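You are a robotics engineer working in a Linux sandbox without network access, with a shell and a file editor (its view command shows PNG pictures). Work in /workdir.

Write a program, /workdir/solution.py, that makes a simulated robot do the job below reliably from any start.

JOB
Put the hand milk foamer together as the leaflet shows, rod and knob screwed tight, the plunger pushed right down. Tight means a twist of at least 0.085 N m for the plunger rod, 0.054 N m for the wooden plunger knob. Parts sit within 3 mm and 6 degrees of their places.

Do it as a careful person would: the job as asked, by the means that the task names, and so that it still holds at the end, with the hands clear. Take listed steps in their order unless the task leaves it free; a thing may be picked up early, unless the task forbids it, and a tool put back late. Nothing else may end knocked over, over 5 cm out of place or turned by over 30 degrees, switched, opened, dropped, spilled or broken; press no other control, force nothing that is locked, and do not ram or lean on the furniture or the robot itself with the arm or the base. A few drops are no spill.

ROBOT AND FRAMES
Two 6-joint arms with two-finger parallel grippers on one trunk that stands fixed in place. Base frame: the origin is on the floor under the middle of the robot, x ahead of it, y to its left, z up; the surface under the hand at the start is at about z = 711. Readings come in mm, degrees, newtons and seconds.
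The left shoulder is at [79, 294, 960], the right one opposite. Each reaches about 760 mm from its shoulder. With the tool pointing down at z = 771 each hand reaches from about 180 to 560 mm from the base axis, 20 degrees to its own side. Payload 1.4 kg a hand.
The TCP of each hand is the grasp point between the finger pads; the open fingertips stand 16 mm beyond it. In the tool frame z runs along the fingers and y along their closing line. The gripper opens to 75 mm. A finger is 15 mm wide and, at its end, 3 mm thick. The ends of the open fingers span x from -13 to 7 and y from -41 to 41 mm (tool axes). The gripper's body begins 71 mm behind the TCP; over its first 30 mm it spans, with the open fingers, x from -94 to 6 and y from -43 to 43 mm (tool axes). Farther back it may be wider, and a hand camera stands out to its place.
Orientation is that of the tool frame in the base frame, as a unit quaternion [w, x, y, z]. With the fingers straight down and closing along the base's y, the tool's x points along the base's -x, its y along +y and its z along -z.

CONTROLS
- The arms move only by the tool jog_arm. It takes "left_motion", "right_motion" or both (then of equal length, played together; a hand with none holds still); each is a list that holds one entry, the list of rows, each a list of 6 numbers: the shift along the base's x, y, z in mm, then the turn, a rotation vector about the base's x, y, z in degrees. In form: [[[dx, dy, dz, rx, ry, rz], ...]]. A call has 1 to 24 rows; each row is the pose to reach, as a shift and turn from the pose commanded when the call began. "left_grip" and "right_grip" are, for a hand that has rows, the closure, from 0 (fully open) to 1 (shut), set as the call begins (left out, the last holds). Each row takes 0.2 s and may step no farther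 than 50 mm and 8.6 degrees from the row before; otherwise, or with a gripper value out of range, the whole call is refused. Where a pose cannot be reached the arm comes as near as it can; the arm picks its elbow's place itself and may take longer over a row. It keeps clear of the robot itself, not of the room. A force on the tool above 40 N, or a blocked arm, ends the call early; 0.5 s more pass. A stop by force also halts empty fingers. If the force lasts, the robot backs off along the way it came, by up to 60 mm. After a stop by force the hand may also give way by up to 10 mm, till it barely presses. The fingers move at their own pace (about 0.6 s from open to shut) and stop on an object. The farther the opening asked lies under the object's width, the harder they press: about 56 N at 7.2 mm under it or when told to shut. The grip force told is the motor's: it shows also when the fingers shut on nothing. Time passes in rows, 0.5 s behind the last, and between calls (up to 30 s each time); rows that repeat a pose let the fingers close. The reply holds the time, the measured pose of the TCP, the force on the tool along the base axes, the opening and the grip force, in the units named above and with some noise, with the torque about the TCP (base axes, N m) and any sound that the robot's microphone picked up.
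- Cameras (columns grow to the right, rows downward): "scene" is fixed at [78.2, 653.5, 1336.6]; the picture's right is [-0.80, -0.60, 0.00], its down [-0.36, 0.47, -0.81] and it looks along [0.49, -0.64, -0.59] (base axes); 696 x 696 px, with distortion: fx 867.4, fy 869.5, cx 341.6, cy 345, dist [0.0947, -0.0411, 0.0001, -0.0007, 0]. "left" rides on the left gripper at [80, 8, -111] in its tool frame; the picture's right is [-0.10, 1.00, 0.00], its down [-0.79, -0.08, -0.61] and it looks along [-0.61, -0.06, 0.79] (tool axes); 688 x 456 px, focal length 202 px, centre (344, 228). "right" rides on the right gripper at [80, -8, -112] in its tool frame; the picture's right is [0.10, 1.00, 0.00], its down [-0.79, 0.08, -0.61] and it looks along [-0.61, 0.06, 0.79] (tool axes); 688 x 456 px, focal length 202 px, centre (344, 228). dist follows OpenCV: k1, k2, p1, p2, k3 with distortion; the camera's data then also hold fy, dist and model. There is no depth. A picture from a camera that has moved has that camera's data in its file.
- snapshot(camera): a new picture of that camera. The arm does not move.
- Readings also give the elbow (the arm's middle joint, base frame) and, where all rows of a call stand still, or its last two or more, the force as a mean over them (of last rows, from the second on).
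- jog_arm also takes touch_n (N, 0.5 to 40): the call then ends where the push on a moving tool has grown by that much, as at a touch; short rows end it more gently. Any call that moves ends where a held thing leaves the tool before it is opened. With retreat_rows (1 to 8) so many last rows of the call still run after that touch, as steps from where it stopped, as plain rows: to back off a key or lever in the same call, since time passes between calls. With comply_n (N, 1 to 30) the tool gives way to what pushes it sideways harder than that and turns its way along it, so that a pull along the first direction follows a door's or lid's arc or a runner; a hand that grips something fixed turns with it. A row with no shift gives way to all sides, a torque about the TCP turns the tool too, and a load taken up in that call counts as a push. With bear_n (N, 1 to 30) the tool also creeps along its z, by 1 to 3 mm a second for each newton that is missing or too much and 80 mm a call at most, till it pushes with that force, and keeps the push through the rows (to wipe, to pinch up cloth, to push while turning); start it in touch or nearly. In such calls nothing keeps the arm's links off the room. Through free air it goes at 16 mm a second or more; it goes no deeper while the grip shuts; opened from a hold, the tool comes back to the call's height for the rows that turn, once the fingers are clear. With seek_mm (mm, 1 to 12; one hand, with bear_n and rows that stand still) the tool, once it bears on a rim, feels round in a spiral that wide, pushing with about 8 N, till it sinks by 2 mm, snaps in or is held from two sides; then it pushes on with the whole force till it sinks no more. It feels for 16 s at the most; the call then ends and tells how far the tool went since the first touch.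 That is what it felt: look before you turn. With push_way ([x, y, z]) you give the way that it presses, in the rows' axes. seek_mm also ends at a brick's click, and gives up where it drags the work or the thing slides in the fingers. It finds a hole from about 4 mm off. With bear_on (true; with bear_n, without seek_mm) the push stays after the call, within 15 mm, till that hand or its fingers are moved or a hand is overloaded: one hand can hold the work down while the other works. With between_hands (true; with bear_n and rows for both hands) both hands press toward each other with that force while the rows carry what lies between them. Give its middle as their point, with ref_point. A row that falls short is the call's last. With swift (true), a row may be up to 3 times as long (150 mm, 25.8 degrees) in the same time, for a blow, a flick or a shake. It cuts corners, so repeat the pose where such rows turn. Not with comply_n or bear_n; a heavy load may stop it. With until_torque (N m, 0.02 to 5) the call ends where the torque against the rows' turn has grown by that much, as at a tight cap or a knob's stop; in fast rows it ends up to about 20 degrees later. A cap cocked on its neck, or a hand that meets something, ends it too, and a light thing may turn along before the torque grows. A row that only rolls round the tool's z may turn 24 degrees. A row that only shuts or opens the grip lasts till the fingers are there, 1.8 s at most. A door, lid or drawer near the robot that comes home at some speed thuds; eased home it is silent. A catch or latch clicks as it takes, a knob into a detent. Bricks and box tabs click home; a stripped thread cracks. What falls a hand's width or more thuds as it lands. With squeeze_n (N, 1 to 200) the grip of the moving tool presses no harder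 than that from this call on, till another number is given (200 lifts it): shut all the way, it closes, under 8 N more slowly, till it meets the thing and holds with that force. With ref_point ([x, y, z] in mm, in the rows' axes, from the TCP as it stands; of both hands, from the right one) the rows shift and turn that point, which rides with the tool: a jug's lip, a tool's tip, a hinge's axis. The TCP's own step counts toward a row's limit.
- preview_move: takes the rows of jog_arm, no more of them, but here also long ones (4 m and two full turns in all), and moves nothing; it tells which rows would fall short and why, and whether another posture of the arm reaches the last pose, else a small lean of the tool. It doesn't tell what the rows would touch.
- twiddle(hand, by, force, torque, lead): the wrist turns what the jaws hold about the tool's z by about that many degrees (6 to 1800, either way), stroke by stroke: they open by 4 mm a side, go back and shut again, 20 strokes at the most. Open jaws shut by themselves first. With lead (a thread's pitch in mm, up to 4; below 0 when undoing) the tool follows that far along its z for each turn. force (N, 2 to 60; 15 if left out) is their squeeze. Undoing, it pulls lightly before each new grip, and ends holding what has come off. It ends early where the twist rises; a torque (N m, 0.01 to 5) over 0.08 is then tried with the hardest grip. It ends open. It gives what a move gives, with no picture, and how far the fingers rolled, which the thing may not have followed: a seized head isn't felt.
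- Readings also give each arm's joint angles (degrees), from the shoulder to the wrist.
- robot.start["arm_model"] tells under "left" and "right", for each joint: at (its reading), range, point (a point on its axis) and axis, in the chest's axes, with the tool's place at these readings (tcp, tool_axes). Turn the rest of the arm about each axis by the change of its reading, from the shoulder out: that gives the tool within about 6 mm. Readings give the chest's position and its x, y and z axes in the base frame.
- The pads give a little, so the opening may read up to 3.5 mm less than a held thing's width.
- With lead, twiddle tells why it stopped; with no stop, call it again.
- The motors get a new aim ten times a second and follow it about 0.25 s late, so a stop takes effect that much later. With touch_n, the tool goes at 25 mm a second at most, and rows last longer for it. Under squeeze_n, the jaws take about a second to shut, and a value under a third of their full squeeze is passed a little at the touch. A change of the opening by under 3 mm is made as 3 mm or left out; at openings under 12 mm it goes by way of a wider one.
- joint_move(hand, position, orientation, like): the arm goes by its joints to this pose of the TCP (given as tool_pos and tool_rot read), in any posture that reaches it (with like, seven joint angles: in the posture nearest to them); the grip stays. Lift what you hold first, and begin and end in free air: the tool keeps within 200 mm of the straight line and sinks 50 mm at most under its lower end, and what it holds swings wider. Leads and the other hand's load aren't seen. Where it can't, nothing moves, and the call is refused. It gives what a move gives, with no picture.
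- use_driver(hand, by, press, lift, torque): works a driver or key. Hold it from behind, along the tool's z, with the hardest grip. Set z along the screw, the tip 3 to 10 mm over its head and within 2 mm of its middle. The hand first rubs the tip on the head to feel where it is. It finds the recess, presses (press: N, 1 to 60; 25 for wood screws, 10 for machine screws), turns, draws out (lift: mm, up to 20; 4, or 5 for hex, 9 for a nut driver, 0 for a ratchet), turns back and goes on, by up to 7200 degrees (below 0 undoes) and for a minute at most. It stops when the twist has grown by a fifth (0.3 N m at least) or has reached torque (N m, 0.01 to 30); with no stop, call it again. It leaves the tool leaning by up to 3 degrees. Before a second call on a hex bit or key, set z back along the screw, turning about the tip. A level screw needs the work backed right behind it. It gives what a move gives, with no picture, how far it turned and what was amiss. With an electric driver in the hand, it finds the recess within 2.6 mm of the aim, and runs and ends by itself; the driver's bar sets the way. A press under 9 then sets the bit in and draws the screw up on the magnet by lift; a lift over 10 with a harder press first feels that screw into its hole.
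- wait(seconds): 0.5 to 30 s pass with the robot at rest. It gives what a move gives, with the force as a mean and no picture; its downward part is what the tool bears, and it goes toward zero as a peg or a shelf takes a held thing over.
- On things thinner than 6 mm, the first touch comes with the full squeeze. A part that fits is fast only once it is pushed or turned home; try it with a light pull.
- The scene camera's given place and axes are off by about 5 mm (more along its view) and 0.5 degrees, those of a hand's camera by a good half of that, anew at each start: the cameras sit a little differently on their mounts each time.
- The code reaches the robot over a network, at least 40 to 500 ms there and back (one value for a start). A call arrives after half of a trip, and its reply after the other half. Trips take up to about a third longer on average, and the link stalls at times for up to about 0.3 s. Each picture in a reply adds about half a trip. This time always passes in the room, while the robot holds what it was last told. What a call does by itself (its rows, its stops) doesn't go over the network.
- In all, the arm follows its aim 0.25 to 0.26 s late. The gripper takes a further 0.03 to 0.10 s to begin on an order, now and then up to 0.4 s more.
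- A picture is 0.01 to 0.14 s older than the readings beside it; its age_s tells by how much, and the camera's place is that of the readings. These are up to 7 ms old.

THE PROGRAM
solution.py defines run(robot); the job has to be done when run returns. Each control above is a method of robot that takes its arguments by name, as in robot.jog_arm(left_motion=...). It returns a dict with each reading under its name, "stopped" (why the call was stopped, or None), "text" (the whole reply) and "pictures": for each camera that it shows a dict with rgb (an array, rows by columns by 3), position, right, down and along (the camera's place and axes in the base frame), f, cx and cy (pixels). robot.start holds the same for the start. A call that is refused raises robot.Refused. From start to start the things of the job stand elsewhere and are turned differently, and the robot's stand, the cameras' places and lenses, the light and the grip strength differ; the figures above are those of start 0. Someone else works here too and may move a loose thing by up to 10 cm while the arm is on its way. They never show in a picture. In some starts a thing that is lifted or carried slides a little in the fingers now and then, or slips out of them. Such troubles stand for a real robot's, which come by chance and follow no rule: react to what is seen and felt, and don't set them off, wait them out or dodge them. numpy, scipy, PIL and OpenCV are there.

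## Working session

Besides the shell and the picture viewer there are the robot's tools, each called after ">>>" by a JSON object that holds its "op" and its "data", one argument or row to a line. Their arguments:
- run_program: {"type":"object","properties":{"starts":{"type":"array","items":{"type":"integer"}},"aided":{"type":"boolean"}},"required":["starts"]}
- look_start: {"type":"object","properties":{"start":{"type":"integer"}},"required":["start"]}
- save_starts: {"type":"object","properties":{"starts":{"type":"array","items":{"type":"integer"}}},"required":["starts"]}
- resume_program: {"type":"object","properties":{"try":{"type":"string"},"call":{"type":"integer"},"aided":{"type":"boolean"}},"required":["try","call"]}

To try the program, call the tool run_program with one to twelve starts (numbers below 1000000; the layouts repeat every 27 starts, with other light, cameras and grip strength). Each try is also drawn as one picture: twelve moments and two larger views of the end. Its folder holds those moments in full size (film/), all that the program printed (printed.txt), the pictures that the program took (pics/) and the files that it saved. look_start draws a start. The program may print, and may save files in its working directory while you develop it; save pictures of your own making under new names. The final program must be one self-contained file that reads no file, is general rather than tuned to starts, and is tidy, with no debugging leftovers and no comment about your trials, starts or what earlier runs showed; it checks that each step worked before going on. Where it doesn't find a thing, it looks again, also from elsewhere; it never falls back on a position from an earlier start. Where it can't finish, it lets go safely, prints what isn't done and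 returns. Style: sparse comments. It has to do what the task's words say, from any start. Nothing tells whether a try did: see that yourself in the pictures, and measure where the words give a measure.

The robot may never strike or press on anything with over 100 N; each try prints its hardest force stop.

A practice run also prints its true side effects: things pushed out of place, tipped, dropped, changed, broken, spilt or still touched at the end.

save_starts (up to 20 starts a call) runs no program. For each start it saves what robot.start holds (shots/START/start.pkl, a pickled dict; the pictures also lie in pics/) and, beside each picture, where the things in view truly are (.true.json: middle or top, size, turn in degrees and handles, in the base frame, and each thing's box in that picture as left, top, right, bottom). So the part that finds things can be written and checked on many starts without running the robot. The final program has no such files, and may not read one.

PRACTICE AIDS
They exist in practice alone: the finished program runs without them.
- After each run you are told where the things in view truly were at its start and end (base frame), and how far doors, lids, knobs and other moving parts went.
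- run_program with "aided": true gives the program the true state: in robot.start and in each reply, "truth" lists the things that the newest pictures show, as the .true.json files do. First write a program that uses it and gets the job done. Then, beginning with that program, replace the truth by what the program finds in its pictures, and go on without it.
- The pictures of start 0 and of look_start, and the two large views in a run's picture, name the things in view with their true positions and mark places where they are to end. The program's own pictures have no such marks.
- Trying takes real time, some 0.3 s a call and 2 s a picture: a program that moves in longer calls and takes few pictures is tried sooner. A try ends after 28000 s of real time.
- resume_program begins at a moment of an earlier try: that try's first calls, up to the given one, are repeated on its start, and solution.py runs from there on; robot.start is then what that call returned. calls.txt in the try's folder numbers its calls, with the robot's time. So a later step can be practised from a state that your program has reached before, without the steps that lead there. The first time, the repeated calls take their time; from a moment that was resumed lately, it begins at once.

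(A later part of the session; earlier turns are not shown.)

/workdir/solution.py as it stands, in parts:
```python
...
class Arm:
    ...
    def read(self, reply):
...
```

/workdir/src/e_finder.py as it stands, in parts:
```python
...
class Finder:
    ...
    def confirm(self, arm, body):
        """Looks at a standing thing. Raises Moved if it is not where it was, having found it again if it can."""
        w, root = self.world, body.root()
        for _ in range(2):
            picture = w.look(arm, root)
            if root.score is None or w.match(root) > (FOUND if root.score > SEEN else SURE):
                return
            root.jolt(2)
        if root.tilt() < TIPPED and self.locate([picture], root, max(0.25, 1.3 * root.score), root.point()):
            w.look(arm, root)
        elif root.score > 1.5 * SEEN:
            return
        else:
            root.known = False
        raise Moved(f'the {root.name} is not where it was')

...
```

```bash
cd /workdir && cat src/f_handling.py
```

```text
# ---------------------------------------------------------------- picking up, fitting and putting down

# Where a thing is gripped: the part, the height of the fingers' lowest corner on it, and its width there.
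HOLDS = {
    'holder': (('holder', 12, 67.5), ('handle', 62, 16.6)),
    'beaker': (('beaker', 85, 60),),
    'plate': (('plate', 1.2, 52),),
    'black disc': (('black disc', -5, 52),),
    'spacer': (('spacer', 1.2, 17.8),),
    'red disc': (('red disc', -5, 52),),
    'rod': (('rod', 100, 6.2),),
    'lid': (('lid', 15.5, 22),),
    'knob': (('knob', 5, 26.7),),
}
FINGER_EDGES = 6.5, -5.9
SQUEEZE = {'holder': 200, 'handle': 200, 'rod': 45}
# Where a hole is felt for: along and across the camera's view, which tells distance least well.
PROBES = ((0, 0), (-1, 0), (1, 0), (-2, 0), (2, 0), (0, 0), (-3, 0), (3, 0), (-0.5, 1), (0.5, -1), (1.5, 1), (-1.5, -1),
          (-4, 0), (4, 0))
Way = collections.namedtuple('Way', 'merit arm pitch part low width pose')
Errand = collections.namedtuple('Errand', 'goal rises ignore lean', defaults=[0])
Sweep = collections.namedtuple('Sweep', 'angle arm part low width grip home')


def hold(low, pitch):
    """The tool's pose on an upright thing, with the fingers' lowest corner at the height low."""
    across = pitch / 7.5 - 1
    drop = max((edge - across) * np.sin(pitch * RAD) for edge in FINGER_EDGES)
    return frame((low + drop) * UP, attitude(0, pitch)) @ inverse(frame([across, 0, 16]))


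def opened(width, by=22):
    return min(FULL_WIDTH, width + by)


class Hands:
    def __init__(self, world, finder):
        self.world, self.finder = world, finder
        self.spot = Body(world.belief, 'table')
        self.way, self.held = None, None

    def ways(self, body):
        """All ways to grip a thing where it stands, best first."""
        w, found = self.world, []
        holds = HOLDS['rod' if w['rod'].parent is body else body.name]
        if body.tilt() > TIPPED:
            return self.fallen_ways(*holds[-1])
        for name, low, width in holds:
            part = w[name]
            low = max(low, TABLE + 1.2 - part.point()[2])
            for arm, pitch in itertools.product(w.arms, (0, 15, 30, 45)):
                for merit, T in w.stances(arm, part.point(), hold(low, pitch), (0, 45), width=opened(width),
                                          between=w.group(part) if name == 'plate' else [part]):
                    if body.name == 'holder':
                        in_line = abs(T[:3, 1] @ unit(w['handle'].point() - body.point()))
                        merit += 3 * in_line if name == 'handle' else -5 if in_line < 0.7 else -np.inf
                    if merit > -np.inf:
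                        found.append(Way(merit - pitch / 6, arm, pitch, part, low, width, T))
        return sorted(found, key=lambda way: -way.merit)

    def fallen_ways(self, name, low, width):
        """The ways to grip a part that has fallen over; their pitch is the one that the hand has with it upright."""
        w, part, found = self.world, self.world[name], []
        axis, pad = part.pose()[:3, 2], part.point(low + 7)
        tips = box_points(FINGER_EDGES, np.array([-1, 1]) * (opened(width) / 2 + 2), [16])
        for side, pitch, roll in itertools.product((1, -1), range(-30, 61, 15), range(-60, 61, 15)):
            R = rot(roll * axis) @ attitude(np.arctan2(side * axis[1], side * axis[0]) / RAD, pitch)
            lean, pitch = np.arccos(np.clip(-R[2, 2], -1, 1)) / RAD, pitch + side * part.tilt()
            depth = max(9, (TABLE + 1.2 - carry(frame(pad, R), tips)[:, 2].min()) / -R[2, 2])
            if lean < 62 and depth < (14.5 if roll else 17):
                option = -(lean ** 2 + pitch ** 2) / 200, frame(pad, R) @ frame(-depth * UP)
                found += [Way(merit, arm, pitch, part, low, width, T) for arm in w.arms
                          for merit, T in w.usable(arm, [option], (0, 45), width=opened(width), between=[part])]
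        return sorted(found, key=lambda way: -way.merit)

    def choose(self, body, errands):
        """The best way to grip a thing for the first of these errands that can be done, and the path to there."""
        w, kinds = self.world, {}
        for way in self.ways(body):
            kinds.setdefault((way.arm, way.pitch, way.part), way)
        for goal, rises, ignore, lean in errands:
            rated = []
            for way in kinds.values():
                there = w.stances(way.arm, goal, body.righted(lean) @ inverse(body.pose()) @ way.pose, rises,
                                  width=opened(way.width, 16), ignore=ignore + w.group(body))
                rated += [way._replace(merit=way.merit + merit) for merit, _ in there[:1]]
            for way in sorted(rated, key=lambda way: -way.merit):
                path = w.plan(way.arm, shifted(way.pose, 45 * UP), width=opened(way.width))
                if path:
                    return way, path
                del kinds[way.arm, way.pitch, way.part]
        body.known = body.parent is not None
        raise Trouble(f'no hand can get at the {body.name}')

    def take(self, body, errands):
        way, path = self.choose(body, errands)
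        w, arm, part = self.world, way.arm, way.part
        grip = shifted(way.pose, -part.point(way.low))
        w.make_room(arm)
        w.go(arm, path, opened(way.width))
        for rise in (16, 0):
            self.finder.confirm(arm, part)
            if norm(part.point(way.low) + grip[:3, 3] - way.pose[:3, 3]) > 12:
                raise Moved(f'the {body.name} stands aside')
            arm.slide(shifted(grip, part.point(way.low) + rise * UP), 10 if rise else 6)
        for _ in range(4):
            self.finder.confirm(arm, part)
            miss = part.point(way.low) + grip[:3, 3] - arm.pose()[:3, 3]
            if norm(miss * [1, 1, 1.4]) < 1.7:
                break
            arm.inch(arm.pose()[:3, 3], miss)
        self.shut(arm, part, way.width, SQUEEZE.get(part.name, 30))
        if body.tilt() > TIPPED:
            self.square_up(arm, part, way.low + 7)
        base, self.way, self.held = body.parent, way, body
        body.hand_to(arm)
        arm.slide(shifted(arm.pose(), 24 * UP), 6)
        if base:
            base.jolt(3)
        self.check_grip(1.0, carried=True)

    @staticmethod
    def square_up(arm, part, height):
        """Takes in that the shutting fingers have turned a lying part square to them."""
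        axis, across = part.pose()[:3, 2], arm.pose()[:3, 1]
        part.root().move(turned(np.eye(4), swing(axis, axis - across * (axis @ across)), part.point(height)))

    def shut(self, arm, part, width, squeeze):
        arm.grip(0, squeeze_n=squeeze)
        if not -4.5 < arm.width - width < 2.5:
            self.open_and_rise(arm, opened(width))
            part.jolt(4)
            raise Trouble(f'the fingers missed the {part.name}')

    def check_grip(self, shaken=0.0, *restless, carried=False):
        """Looks how the held thing lies in the fingers, or finds that it has gone."""
        w, way, body = self.world, self.way, self.held
        if way.arm.width < way.width - 4.5:
            body.settle(0)
            body.known = False
            self.let_go()
            raise Trouble(f'the {body.name} slipped out of the fingers')
        for amount in (shaken, 1, 2):
            if amount:
                body.loosen(amount * np.array([1.5, 1.5, 1.5, 1.5, 2, 1]), carry(inverse(body.local()), 10 * UP))
            w.look(way.arm, *[body] * (amount > 0), *restless, carried=carried)
            if w.match(body) > FOUND:
                return

    def bring(self, errand):
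        """Carries the held thing to the highest of the errand's rises over its goal; False if that is out of reach.
        Over other parts, a thing that can slide far in the fingers is given room for that."""
        w, way, arm, body, (goal, rises, ignore, lean) = self.world, self.way, self.way.arm, self.held, errand
        may_slide = bool(ignore) and way.part.shape.height - way.low > 25
        grip = inverse(body.pose()) @ arm.pose()
        floor = TABLE + (norm(grip[:3, 3]) + body.shape.radius + 15) * (body.tilt() - lean > TIPPED)
        stances = w.stances(arm, goal, body.righted(lean) @ grip, rises, ignore=ignore, width=opened(way.width, 16))
        # A thing that stays lying is easiest to stand up later with its top toward the arm.
        stances.sort(key=lambda s: 12 * (s[1] @ inverse(grip))[:2, 2] @ unit((goal - arm.shoulder)[:2]) - s[0])
        for _, T in stances[:6]:
            higher = shifted(T, (rises[-1] + 16) * UP)
            roomy = may_slide and arm.solve(higher, 1) is not None and w.clearance(arm, higher)[0] > MARGIN_LOADED
            path = roomy and w.plan(arm, higher) or w.plan(arm, shifted(T, rises[-1] * UP), floor)
            if path:
                w.make_room(arm)
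                w.go(arm, path)
                self.check_grip(0.5, carried=True)
                return True
        return False

    def open_and_rise(self, arm, width):
        arm.grip(width, squeeze_n=200)
        above = self.world.raised(arm, arm.pose(), arm.pose()[2, 3] + 45)
        if above is not None:
            arm.slide(above)

    def let_go(self):
        way, self.way, self.held = self.way, None, None
        self.open_and_rise(way.arm, opened(way.width, 16))

    def set_down(self, errands):
        """Puts the held thing on the first of these places that is in reach."""
        arm, body = self.way.arm, self.held
        errand = next((errand for errand in errands if self.bring(errand)), None)
        if errand is None:
            raise Trouble(f'there is no room to put the {body.name} down')
        self.spot.put(None, shifted(body.righted(errand.lean), errand.goal), np.zeros(6))
        self.hover(self.spot, 0, 3, 4 * UP)
        self.check_grip()
        arm.inch(body.point(), (self.spot.point()[2] - 1.5 - body.point()[2]) * UP, learn=False)
        body.settle(1.5, errand.lean * (errand.lean in FALLEN.get(body.name, ())))
        self.let_go()
        self.finder.confirm(arm, body)

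    def over(self, target, height):
        """The tool's pose that holds its load on the target's axis at that height."""
        foot = self.held.point()
        T = turned(self.way.arm.pose(), swing(self.held.pose()[:3, 2], target.pose()[:3, 2]), foot)
        return shifted(T, target.point(height) - foot)

    def hover(self, target, height, within, aside=0.0):
        arm, body = self.way.arm, self.held
        for count in range(7):
            miss = target.point(height) + aside - body.point()
            lean = rotvec(swing(body.pose()[:3, 2], target.pose()[:3, 2]))
            if norm(miss[:2]) < within and abs(miss[2]) < 1 and norm(lean) < 1.5:
                return
            if (norm(miss) > 5 or norm(lean) > 2.5) and count < 3:
                arm.slide(shifted(self.over(target, height + 2), aside), 4)
                self.check_grip()
            else:
                arm.inch(body.point(), miss * min(1, 5 / norm(miss)), lean)

    def watch(self, target, dragged, play=None):
        """Looks at the held thing after it has touched its target. Gives where its foot is on the target."""
        target.jolt(dragged)
        if play:
            self.held.tie(target, play)
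        self.check_grip(0, target.root())
        return self.held.seen_from(target)

    def sink(self, target, mouth, enough):
        """Lets the held thing down on the target's mouth while it goes deeper. Gives where its foot gets to."""
        foot, least = self.held.seen_from(target), 0.2
        for count in itertools.count():
            self.way.arm.inch(self.held.point(), -np.clip(foot[2] - mouth + 4, 4, 7) * UP, learn=False)
            foot = self.watch(target, 1.2)
            depth = mouth - foot[2]
            if not (least < depth < enough or count == 0 and depth < -1):
                return foot
            least = max(depth + 1.5, least)

    def caught(self, target, fit):
        """Lifts the held thing to see whether the plunger comes along, and sets it back unless that stays behind.
        Gives None if the picture does not tell."""
        w, arm, body = self.world, self.way.arm, self.held
        start, rise, plunger, joint = arm.pose(), 42, [target], fit.seat * UP
        if target is w['plate']:
            rise, plunger, joint = 25, w.group(target), body.seen_from(target)
        arm.slide(shifted(start, rise * UP), 6)
        stayed, risen = w.compare(w.snap(arm), plunger, body.point() - carry(target.pose(), joint))
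        verdict = True if risen > max(stayed, 0.33) else False if stayed > max(risen, 0.22) else None
        if verdict is not False:
            arm.slide(start, 4)
            arm.inch(body.point(), np.clip(fit.seat - 1.5 - body.seen_from(target)[2], -5, 0) * UP, learn=False)
        self.watch(target, 2.5)
        return verdict

    def enter(self, target, fit):
        """Feels for the target's mouth with the held thing, at one point after another, till it goes on."""
        arm, body, start, unsure, drift = self.way.arm, self.held, target.point(), 0, np.zeros(3)
        threaded = fit.mouth - fit.seat < 5
        view = unit((body.point() - arm.camera()[:3, 3]) * [1, 1, 0])
        for count, (along, across) in enumerate(PROBES):
            aside = fit.play * (along * view + across * np.cross(UP, view)) - 0.6 * drift
            aim = target, fit.mouth + 2 + 1.5 * threaded, 0.45 * fit.play, aside
            self.hover(*aim)
            self.watch(target, 0.5)
            self.hover(*aim)
            foot = self.sink(target, fit.mouth, min(5.5, 0.7 * (fit.mouth - fit.seat)))
            # The soft arm strays sideways as it presses; later probes allow for that.
            drift += (np.clip(body.point() - target.point() - aside, -4, 4) * [1, 1, 0] - drift) / (count + 1)
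            verdict = self.caught(target, fit) if threaded else fit.mouth - foot[2] > 5.5 or None
            unsure += verdict is None and foot[2] - fit.seat < 1.1 and norm(foot[:2]) < 1.8
            if verdict or unsure == 3:
                return
            if verdict is None:
                arm.inch(body.point(), (3 + np.clip(fit.mouth - foot[2], 1, 4)) * UP, learn=False)
                self.watch(target, 0.7)
            if norm(target.point() - start) > 20:
                break
            if count % 4 == 2:
                arm.slide(self.over(target, fit.mouth + 15), 6)
                self.check_grip(0.7)
        self.withdraw(target, fit)

    def withdraw(self, target, fit):
        self.way.arm.slide(self.over(target, fit.mouth + 15), 6)
        raise Trouble(f'the {self.held.name} does not go on the {target.name}')

    def lower(self, target, height, play):
        """Slides the held thing along the target's axis down to that height. Gives how far short it stays."""
        now = self.held.seen_from(target)[2]
        for _ in range(2 + int((now - height) / 30)):
            if now > height + 1.5:
                self.way.arm.slide(self.over(target, max(height, now - 35)), 4)
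                now = self.watch(target, 1.5, play)[2]
        return now - height

    def arc(self, arm, about, angle, step, shift=0):
        start, shares = arm.pose(), np.linspace(0, 1, int(abs(angle) / step) + 2)[1:]
        path = [arm.solve(shifted(turned(start, rot(UP * angle * t), about), shift * t)) for t in shares]
        return list(itertools.takewhile(lambda q: q is not None, path))

    def sweep(self, part, low, width, pitches):
        """The widest clear sweep of a hand round a part that it grips at the height low, or None."""
        w, best = self.world, None
        home = part.point() + [np.clip(w.front + 45 - part.point()[0], 0, 7), 0, 0]
        for arm, pitch in itertools.product(w.arms, pitches):
            ahead = np.arctan2(*(part.point() - arm.shoulder)[1::-1]) / RAD
            grips = [frame(R=rot([0, 0, ahead + yaw])) @ hold(low, pitch) for yaw in range(-105, 106, 10)]
            poses = [shifted(grip, part.point()) for grip in grips]
            outward, angle = unit((part.point() - arm.shoulder) * [1, 1, 0]), -10
            for grip, T, gap in zip(grips, poses, w.clearance(arm, poses, opened(width), between=[part])):
                fine = gap > 10 and all(arm.solve(shifted(T, d), 1) is not None for d in (8 * outward, -6 * UP))
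                angle = angle + 10 if fine else -10
                above = [shifted(T, h * UP) for h in np.linspace(10, part.shape.height - low + 25, 5)]
                if (angle > (best.angle if best else 20) and arm.solve(above[-1], 1) is not None
                        and w.clearance(arm, above, opened(width), between=[part]).min() > 7):
                    best = Sweep(angle, arm, part, low, width, grip, home)
        return best

    def go_round(self, sweep):
        self.world.make_room(sweep.arm)
        self.world.travel(sweep.arm, shifted(sweep.grip, sweep.part.point() + 18 * UP), width=opened(sweep.width))
        self.centre_on(sweep)

    def centre_on(self, sweep):
        self.finder.confirm(sweep.arm, sweep.part)
        sweep.arm.slide(shifted(sweep.grip, sweep.part.point()), 6)

    def stroke(self, sweep, press, angle):
        """Turns a part clockwise while pressing it down, and swings back open. Gives the turn and the twist met."""
        arm, part, angle = sweep.arm, sweep.part, min(angle, sweep.angle)
        self.shut(arm, part, sweep.width, 200)
        start, swift, twists = arm.pose(), angle > 100, []
        axis = carry(start, carry(inverse(start), part.point(sweep.low + 8)) * [1, 0, 1])
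        # The work tends to creep over the table, so each light stroke draws it back a little.
        homeward = (sweep.home - part.point()) * [1, 1, 0] * (press < 10)
        path = self.arc(arm, axis, -angle, 11 if swift else 4, homeward / max(3, norm(homeward) / 3))
        arm.lean(0, press)
        for piece in np.array_split(path, 1 if swift else 3) if len(path) > 2 else ():
            arm.follow(piece, turn=13, press=press, rest=False, swift=swift)
            twists.append(arm.torque[2])
        arm.lean(press, 0)
        arm.grip(opened(sweep.width))
        back = rotvec(start[:3, :3] @ arm.pose()[:3, :3].T)[2] % 360
        part.jolt(2.5)
        if not twists or back > 300:
            raise Trouble(f'the {part.name} is out of reach')
        arm.follow(self.arc(arm, axis, back, 14) or [arm.q], turn=16, swift=True)
        return back, np.mean(twists[-2:])
```

```bash
cd /workdir && cat src/g_job.py; cat dev/fakep.py
```

```text
# ---------------------------------------------------------------- the job

# What goes on what: the heights of the target's mouth and of the seat, the play at the mouth and in the seat.
Fit = collections.namedtuple('Fit', 'target mouth seat play slack')
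FITS = {
    'beaker': Fit('holder', 40, 5, 1.6, 0.8),
    'black disc': Fit('plate', 37, 8.7, 1.1, 0.12),
    'spacer': Fit('plate', 37, 13.7, 1.1, 0.12),
    'red disc': Fit('plate', 37, 23.7, 1.1, 0.12),
    'rod': Fit('plate', 37, 35, 1.1, 0.1),
    'plate': Fit('beaker', 115, 5, 1.6, 1.0),
    'lid': Fit('rod', 133, 73.3, 1.1, 0.25),
    'knob': Fit('rod', 133, 130, 1.1, 0.05),
}
# The turn that runs a thread down, with some to spare, and the part's height when it is home.
THREADS = {'rod': (2400, 29), 'knob': (2300, 125)}
# How far from its shoulder a hand can work, by its pitch.
REACH = (0, 15, 30, 45), (440, 490, 550, 610)
# The tilts from which things come upright by themselves.
SELF_RIGHTING = {'holder': 8, 'beaker': 10, 'spacer': 45, 'knob': 15}


class Job:
    def __init__(self, robot):
        self.world = World(robot)
        self.finder = Finder(self.world)
        self.hands = Hands(self.world, self.finder)
        self.turned, self.rod_tight = {'rod': 0, 'knob': 0}, False

    def free_spots(self, body):
        """Places on the table where a thing fits, its present one first, and the gap that each leaves round it."""
        w, edge = self.world, max(body.shape.radius, 20) + 5
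        spots = box_points(np.arange(w.front + edge, w.back - edge, 8), np.arange(w.left_end - edge, -430, -6), [TABLE])
        spots = np.vstack([[*body.point()[:2], TABLE], spots])
        gap = w.gaps(body, spots)
        gap[0] *= not self.overhangs(body, 3)
        return spots, gap

    def overhangs(self, body, by=9):
        return body.shape.radius - self.world.inside(body.point()) > by

    @staticmethod
    def best_spots(spots, merit):
        chosen = []
        while len(chosen) < 12 and merit.max() > -np.inf:
            chosen.append(Errand(spots[merit.argmax()], (0, 22), []))
            merit = np.where(norm(spots - chosen[-1].goal, axis=1) > 35, merit, -np.inf)
        return chosen

    def shoulder_distances(self, spots):
        return np.array([norm((spots - arm.shoulder)[:, :2], axis=1) for arm in self.world.arms])

    def work_spots(self, body, guests, later, stay):
        """Where to build on a thing: under a hand that can turn there, within reach of the guests that go on it, and
        not in the way to these or to the things taken later. stay is the merit of leaving it where it is."""
        w = self.world
        spots, gap = self.free_spots(body)
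        far = self.shoulder_distances(spots)
        near, height = far.min(0), 120 if body is w['holder'] else 40
        merit = np.minimum(gap, 45) / 3 - np.maximum(near - 400, 0) / 6 - np.maximum(330 - near, 0) / 6
        merit -= np.maximum(body.shape.radius + 16 - w.inside(spots), 0) / (3 if stay > 0 else 1)
        merit += stay * (norm(spots - spots[0], axis=1) < (1 if stay > 0 else 30))
        merit[(gap < 8) | (near > 470)] = -np.inf
        for shape, T in w.fixtures.values():
            room = np.min([shape.distance(carry(inverse(T), spots + h * UP)) for h in (200, 330)], 0)
            merit -= np.maximum(130 - room, 0) / 2
        if body is not w['holder']:
            merit -= np.maximum(150 - norm(spots - w['holder'].point(), axis=1), 0) / 6
            merit -= 14 * (self.shoulder_distances(w['holder'].point()[None])[far.argmin(0), 0] > 610)
        keep = np.flatnonzero(merit > -np.inf)
        hand = np.vstack([PALM_SKIN[::2], *both_fingers(FINGER_SKIN[::3], 60)])
        for name in guests + later:
            best = np.full(len(keep), -25.0)
            for way in self.hands.ways(w[name])[:60] if w[name].root().known else ():
                X = carry(way.pose, hand)
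                room = np.maximum(norm(X[:, None, :2] - spots[keep, :2], axis=2) - body.shape.radius,
                                  X[:, 2:] - TABLE - height).min(0)
                reach = np.interp(way.pitch, *REACH)
                stretch = np.clip(far[w.arms.index(way.arm), keep] - reach + 60, 0, 60) * (name in guests)
                best = np.maximum(best, way.merit - 1.2 * np.maximum(25 - room, 0) - stretch / 4)
            merit[keep] += best
        return self.best_spots(spots, merit)

    def relay_spots(self, body):
        """Other places for a thing, where either hand can take it up again."""
        spots, gap = self.free_spots(body)
        far = self.shoulder_distances(spots).max(0)
        merit = np.minimum(gap, 50) - np.maximum(far / 2, far - 300) - 40 * (norm(spots - spots[0], axis=1) < 30)
        return self.best_spots(spots, np.where(gap > 10, merit, -np.inf))

    def clear_spots(self, body):
        """Roomy places to stand a thing up in; failing that, to let it lean, or to lay it down another way round."""
        spots, gap = self.free_spots(body)
        merit = np.minimum(gap, 60) + np.minimum(self.world.inside(spots), 70) / 2
        merit[(gap < 10) | (norm(spots - spots[0], axis=1) < 30)] = -np.inf
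        errands = [errand for far in sorted(self.shoulder_distances(spots), key=lambda far: far[0])
                   for errand in self.best_spots(spots, merit - np.abs(far - 390) / 4)[:4]]
        leans = sorted({0, SELF_RIGHTING.get(body.name, 0), *FALLEN.get(body.name, ())})
        return [errand._replace(lean=lean) for lean in leans if lean < body.tilt() + 5 for errand in errands]

    def put_away(self):
        if self.hands.held:
            self.hands.set_down(self.clear_spots(self.hands.held))

    def find(self, part):
        """Finds the thing that a part belongs to if it is lost, and stands it up if it has fallen over."""
        body = part.root()
        for _ in range(5):
            self.finder.find(body)
            if body.tilt() < TIPPED:
                return
            if self.hands.held is not body:
                self.put_away()
                self.hands.take(body, self.clear_spots(body))
            self.put_away()
            self.finder.inspect(body)
        raise Trouble(f'the {body.name} will not stand up')

    def station(self, name, guests, later, stay=12):
        """Puts a thing where it can be built on."""
        body, hands = self.world[name], self.hands
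        self.find(body)
        spots = self.work_spots(body, guests, later, stay)
        if not spots:
            raise Trouble(f'there is no room to build on the {name}')
        if not hands.held and norm(spots[0].goal - body.point()) < 5:
            return
        spots += self.relay_spots(body)
        if not hands.held:
            hands.take(body, spots)
        hands.set_down(spots)
        if self.shoulder_distances(body.point()[None]).min() > 475:
            raise Trouble(f'the {name} is still too far away')

    def fetch(self, body, errand):
        """Brings a thing over its goal, by way of the table where no one grip will do. False if that fails."""
        hands = self.hands
        for _ in range(2):
            self.find(body)
            if not hands.held:
                hands.take(body, [errand] + self.relay_spots(body))
            if hands.bring(errand):
                return True
            hands.set_down(self.relay_spots(body))
        return False

    def fit(self, name):
        w, hands, fit = self.world, self.hands, FITS[name]
        body, target = w[name], w[fit.target]
        seated = target, frame(fit.seat * UP), [fit.slack, fit.slack, 0.3, 0.15, 0.15, 1]
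        self.find(target)
        # What has left the fingers right over its seat may have fallen into place.
        if body.parent is None and norm(body.seen_from(target)[:2]) < 15:
            body.put(*seated)
            target.jolt(3)
        if body.parent is target:
            return self.finder.confirm_seat(body)
        if hands.held is body and self.overhangs(target.root()):
            hands.set_down(self.relay_spots(body))
        if hands.held is not body and (hands.held or self.overhangs(target.root())):
            self.station(target.root().name, [name], [], -100)
        mates = [b for b in w.group(target.root()) if b.name != 'handle']
        if not self.fetch(body, Errand(target.point(fit.mouth), (fit.seat - fit.mouth, 18), mates)):
            self.station(target.root().name, [name], [], -100)
            raise Trouble(f'the {name} could not be brought to the {target.name}')
        above = max(2.5, 1.5 - hands.way.low)
        self.finder.confirm(hands.way.arm, target)
        hands.enter(target, fit)
        if name not in THREADS and hands.lower(target, fit.seat + above + 8 * (name == 'lid'), fit.slack + 0.3) > 8:
            hands.withdraw(target, fit)
        if name == 'lid':
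            hands.lower(w['beaker'], 107.3 + above, None)
        body.put(*seated)
        hands.let_go()
        target.jolt(1)
        self.finder.confirm_seat(body)

    def reach_round(self, name, low, width):
        """Puts an open hand round a part; first moves the work if no hand can turn it where it stands."""
        part = self.world[name]
        self.find(part)
        sweep = None if self.hands.held or self.overhangs(part.root()) else self.hands.sweep(part, low, width, (0, 15))
        if sweep is None:
            self.station(part.root().name, [], [], -100)
            raise Trouble(f'there was no room to turn the {name}')
        self.hands.go_round(sweep)
        return sweep

    def turn(self, sweep, press, angle):
        part, name = sweep.part, sweep.part.name
        if self.overhangs(part.root()):
            raise Trouble(f'the {part.root().name} has crept to the edge of the table')
        angle, twist = self.hands.stroke(sweep, press, angle)
        self.turned[name] += angle
        total, home = THREADS[name]
        height = np.interp(self.turned[name], [0, total - 150], [FITS[name].seat, home])
        part.put(part.parent, frame(height * UP), part.play)
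        self.hands.centre_on(sweep)
        return angle, twist

    def run_down(self, sweep):
        name = sweep.part.name
        while self.turned[name] < THREADS[name][0]:
            self.turn(sweep, 7, max(THREADS[name][0] - self.turned[name] + 5, 110))

    def tighten(self, sweep, presses, twist):
        """Turns a part, pressed down, till what it is screwed to slips on its base; that slip limits the twist.
        The press grows within the given range for as long as the twist is not met."""
        name, total, met = sweep.part.name, 0, 0
        for count in range(10):
            angle, felt = self.turn(sweep, np.interp(count - met, (2, 9), presses), 70)
            total, met = total + angle, met + (felt > twist)
            if met >= 2 and total > 130:
                return
        self.turned[name] = THREADS[name][0] - 400
        raise Trouble(f'the {name} is not tight')

    def screw_rod(self):
        shaft = self.reach_round('rod', 84, 6.2)
        self.run_down(shaft)
        foot = self.hands.sweep(shaft.part, 14, 14, (-20,))
        if foot:
            self.hands.go_round(foot)
            self.tighten(foot, (28, 33), 0.105)
            self.rod_tight = True
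        else:
            # The fingers slip on the thin shaft; the rest of the twist comes later, through the knob.
            self.tighten(shaft, (18, 22), 0.045)

    def screw_knob(self):
        sweep = self.reach_round('knob', 5, 26.7)
        self.run_down(sweep)
        self.tighten(sweep, *(((18, 23), 0.075) if self.rod_tight else ((22, 25), 0.1)))
        self.hands.open_and_rise(sweep.arm, opened(sweep.width))
        self.finder.confirm_seat(sweep.part)

    def leave(self):
        self.put_away()
        for arm in self.world.arms:
            self.world.park(arm)

    def steps(self):
        stack = ['black disc', 'spacer', 'red disc', 'rod']
        return [
            ('finding the parts', self.finder.survey),
            ('setting out the holder', self.station, 'holder', ['beaker', 'lid', 'knob'], ['plate'] + stack),
            ('the beaker in the holder', self.fit, 'beaker'),
            ('setting out the foot plate', self.station, 'plate', stack, []),
            *((f'the {name} on the stud', self.fit, name) for name in stack),
            ('screwing the rod tight', self.screw_rod),
            ('the plunger in the beaker', self.fit, 'plate'),
            ('the lid over the rod', self.fit, 'lid'),
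            ('the knob on the rod', self.fit, 'knob'),
            ('screwing the knob tight', self.screw_knob),
        ]

    def attempt(self, step, *args):
        """Tries a step several times. Gives what went wrong last, or None if it worked."""
        troubles = []
        while len(troubles) < 9 and (len(troubles) < 4 or len(set(troubles[-4:])) > 1):
            try:
                if self.hands.held:
                    self.hands.check_grip(0.5)
                return step(*args)
            except (Trouble, self.world.robot.Refused) as error:
                troubles += [str(error)] * (2 if isinstance(error, Lost) else 1)
                print('Setback:', error)
        return troubles[-1]


def run(robot):
    job = Job(robot)
    steps = job.steps()
    for number, (_, step, *args) in enumerate(steps):
        trouble = job.attempt(step, *args)
        if trouble:
            print(f'Giving up: {trouble}. Not done:', '; '.join(label for label, *_ in steps[number:]))
            break
    else:
        print('The foamer is put together.')
    if job.attempt(job.leave):
        print('The hands could not be taken clear.')
"""offline planning test with an ideal robot: python3 dev/fake.py 0,1,2 [v]"""
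import sys,pickle,json,glob,time,os,subprocess
os.chdir('/workdir'); src=''.join(open(f).read() for f in sorted(glob.glob(os.environ.get('SRC','src')+'/*.py')))+open('dev/harness.py').read()
exec(compile(src,'sol','exec'))
V=len(sys.argv)>2
def truth_of(s):
    t={}
    for k in (s+27,s):
        for f in glob.glob(f'shots/{k}/pics/*.true.json'):
            j=json.load(open(f)); j=j['things'] if isinstance(j,dict) else j
            for x in j: t[x['name']]=x
    return t
class R:
    Refused=KeyboardInterrupt
    def __init__(s,n): s.start=pickle.load(open(f'shots/{n}/start.pkl','rb')); s.truth=truth_of(n); s.n=0; s.t=0
def follow(s,way,*a,**k):
    if k.get('width'): s.width=k['width']
    w=JOB.world
    if w.group(s) and len(way)>3:
        b=JOB.hands.held; L=inverse(s.pose())@b.pose(); qs=[s.q]+list(way)
        X=np.array([(s.pose(q)@L)[:3,3] for a,c in zip(qs,qs[1:]) for q in np.linspace(a,c,5)]); d=norm(np.diff(X,axis=0),axis=1); ins=np.minimum(X[1:,0]-w.front,w.left_end-X[1:,1])
        EXPO[:]+=[d.sum(),d@(ins<10),d@(X[1:,2]-TABLE>70),d@(X[1:,2]-TABLE>130)]
        if d@(ins<10)>20: OUT.append('EDGE%d'%ins.min())
    s.q=way[-1]; return True
def inch(s,at,shift,turn=(0,0,0),**k):
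    H=JOB.hands
    if H.held and H.held.name in THREADS and JOB.world[FITS[H.held.name].target].known:
        f=FITS[H.held.name]; p=H.held.seen_from(JOB.world[f.target])
        if norm(p[:2])<5: shift=np.r_[shift[:2],max(shift[2],f.seat-p[2])]
    q=s.solve(shifted(s.pose(),shift))
    if q is None: raise Trouble('inch')
    s.q=q
def grip(s,width,**k): s.width=width
def shut(s,arm,part,width,sq): arm.width=width
Arm.follow,Arm.inch,Arm.grip,Arm.lean,Hands.shut=follow,inch,grip,lambda *a,**k:0,shut
Arm.picture=lambda s:type("P",(),dict(maps={}))()
def look(s,arm,*a,**k):
    for b in s.present(): b.match=1.; b.score=.5
World.look=look; World.snap=lambda *a,**k:None; World.compare=lambda *a:(0,1); World.calibrate=lambda *a:0
def survey(s):
    w=s.world; t=w.robot.truth
    if 'bamboo plant' not in t: t['bamboo plant']=dict(centre=PLANTS[N%27])
    s.tour(LOOKOUTS[0])
    init_from_truth(w,t); w.fixtures={'trunk':w.fixtures['trunk']}
    if not w['stand'].known: w['stand'].put(None,shifted(w['rod'].pose(),-6*UP),np.ones(6))
    w['rod'].put(w['stand'],frame(6*UP),np.ones(6))
    for a in w.arms: a.torque=np.array([0,0,.2])
    x,y=t['bamboo plant']['centre'][:2]; w.fixtures['plant']=PLANT,frame([x-float(os.environ.get("PX",4)),y+float(os.environ.get("PY",4)),TABLE])
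    Finder.table_beyond=staticmethod(lambda p,line,way: (line[0,0]-(x-250)-3) if way[0] else (y+487-3-line[0,1]))
    s.find_bounds([]); s.find_rest()
Finder.survey=survey
PLANTS={20:(630,-187),25:(680,-137),26:(680,-187)}
_take,_down,_sweep,_bring=Hands.take,Hands.set_down,Hands.sweep,Hands.bring
def take(s,b,e): _take(s,b,e); way=s.way; OUT.append(f'{b.name[:3]}{"H" if way.part.name=="handle" else ""}:{way.arm.side[0].upper()}{way.pitch}/{way.merit:.0f}')
def down(s,spots): b=s.held; _down(s,spots); OUT.append('>(%d,%d)'%tuple(b.point()[:2]))
def sweep(s,*a): r=_sweep(s,*a); OUT.append(f'~{r[1].side[0]}{r[0]}p{180-tilt(r.grip):.0f}' if r else '~NONE'); return r
Hands.take,Hands.set_down,Hands.sweep=take,down,sweep

import io,contextlib
_survey=Finder.survey
def survey2(s):
    w=s.world
    for a in w.arms:
        sl=a.joint_slot; w.belief.x[sl]+=RNG.normal(size=30)*np.sqrt(np.diag(w.belief.P)[sl])*.8
    os.environ['PX']=str(RNG.uniform(-22,8)); os.environ['PY']=str(RNG.uniform(-6,6))
    _survey(s); d=RNG.normal(size=3)*[4,4,0]
    for b in w.present():
        if not b.parent: b.move(frame(d+RNG.normal(size=3)*[1.5,1.5,0]))
    w.front+=d[0]+RNG.uniform(-2,3); w.left_end+=d[1]+RNG.uniform(-6,2); s.find_rest()
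Finder.survey=survey2
def take2(s,b,e):
    if b.name in MOVE and b.parent is None:
        MOVE.discard(b.name); w=s.world
        for _ in range(60):
            a=RNG.uniform(0,7); p=b.point()+RNG.uniform(40,100)*np.array([np.cos(a),np.sin(a),0])
            ok=all(w.gaps(b,(p+c.point()-b.point())[None]*[1,1,0]+TABLE*UP)[0]+b.shape.radius-c.shape.radius>14 for c in w.group(b))
            if ok and w.inside(p)>b.shape.radius+10 and JOB.shoulder_distances(p[None]).min()<max(600,JOB.shoulder_distances(b.point()[None]).min()):
                b.move(frame(p-b.point())); OUT.append('MOVED %s(%d,%d)'%(b.name[:3],*p[:2])); raise Moved('moved')
    take(s,b,e)
Hands.take=take2
for S in eval(sys.argv[1]):
    N=S%27; RNG=np.random.default_rng(S); MOVE=set(RNG.choice(['holder','beaker','plate','spacer','lid','knob'],2))
    OUT=[]; EXPO=np.zeros(4); t0=time.time(); JOB=Job(R(N)); buf=io.StringIO()
    with contextlib.redirect_stdout(buf):
        for label,f,*a in JOB.steps():
            t=JOB.attempt(f,*a)
            if t:
                OUT.append(f'FAIL {label}: {t}'); break
        else: t=JOB.attempt(JOB.leave); t and OUT.append('FAIL leave '+t)
    print(S,N,' '.join(OUT),[l[9:] for l in buf.getvalue().split('\n') if l and 'moved' not in l],f'[{time.time()-t0:.0f}s]',flush=True)
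```

```bash
cd /workdir && sed -i 's/raise Moved(/raise Trouble(/' src/e_finder.py src/f_handling.py dev/fakep.py && sed -i 's/Looks at a standing thing. Raises Moved if it is not where it was, having found it again if it can./Looks at a standing thing. Raises Trouble if it is not where it was, having found it again if it can./' src/e_finder.py && grep -n Moved src/*.py; awk 'length>120' src/*.py; python3 -m pyflakes --version 2>/dev/null; python3 dev/build.py final; python3 -c "import ast;ast.parse(open('solution.py').read())"; (python3 dev/fakep.py "range(100,103)" > /tmp/f1.txt 2>&1 & python3 dev/fakep.py "range(103,106)" > /tmp/f2.txt 2>&1; wait); cat /tmp/f1.txt /tmp/f2.txt
```

```text
100 19 holH:L45/30 >(426,256) bea:L30/32 bla:L30/26 EDGE-2 spa:L30/32 EDGE-2 red:R30/26 rod:R30/32 ~l210p0 ~l30p20 pla:L30/32 MOVED lid(526,215) lid:L15/33 MOVED kno(460,-224) kno:L45/24 ~l210p0 [] [29s]
101 20 holH:R45/28 >(439,-313) MOVED bea(515,237) bea:L15/34 >(419,128) bea:R30/31 pla:R30/30 >(415,-425) bla:R0/26 spa:R30/31 red:R0/29 rod:R30/31 ~r210p0 ~r30p20 pla:R30/32 lid:R45/29 MOVED kno(512,-253) kno:R15/32 ~r210p0 [] [50s]
102 21 MOVED hol(515,-4) holH:R30/34 >(394,-426) bea:R45/29 MOVED pla(406,55) pla:L0/37 >(370,-4) bla:R0/30 spa:R0/35 red:R0/30 rod:R15/33 ~l210p0 ~l50p20 pla:R15/33 lid:R30/32 kno:R0/33 ~r210p0 [] [42s]
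103 22 holH:R45/32 >(396,-427) MOVED bea(506,131) bea:R45/29 pla:R0/35 >(372,-269) bla:R0/31 MOVED spa(536,-135) spa:R30/28 red:R0/31 rod:R30/31 ~r210p0 ~r60p20 pla:R15/33 lid:R30/32 kno:R45/28 ~r210p0 [] [44s]
104 23 holH:R45/25 >(436,-293) bea:L30/32 >(424,-128) bea:R0/35 bla:L0/31 spa:L15/34 red:L15/27 rod:L30/31 ~l210p0 ~l60p20 pla:R45/28 MOVED lid(534,277) lid:L0/35 >(424,171) lid:R30/29 MOVED kno(423,-159) kno:R15/34 ~r210p0 [] [30s]
105 24 holH:R45/28 >(429,-390) MOVED bea(582,126) bea:L30/32 >(418,-44) bea:R15/34 pla:R15/31 >(422,-256) bla:R15/25 MOVED spa(587,55) spa:R45/28 red:R0/30 rod:R30/32 ~r210p0 ~r70p20 pla:R30/32 lid:R45/29 kno:R15/34 ~r210p0 [] [28s]
```

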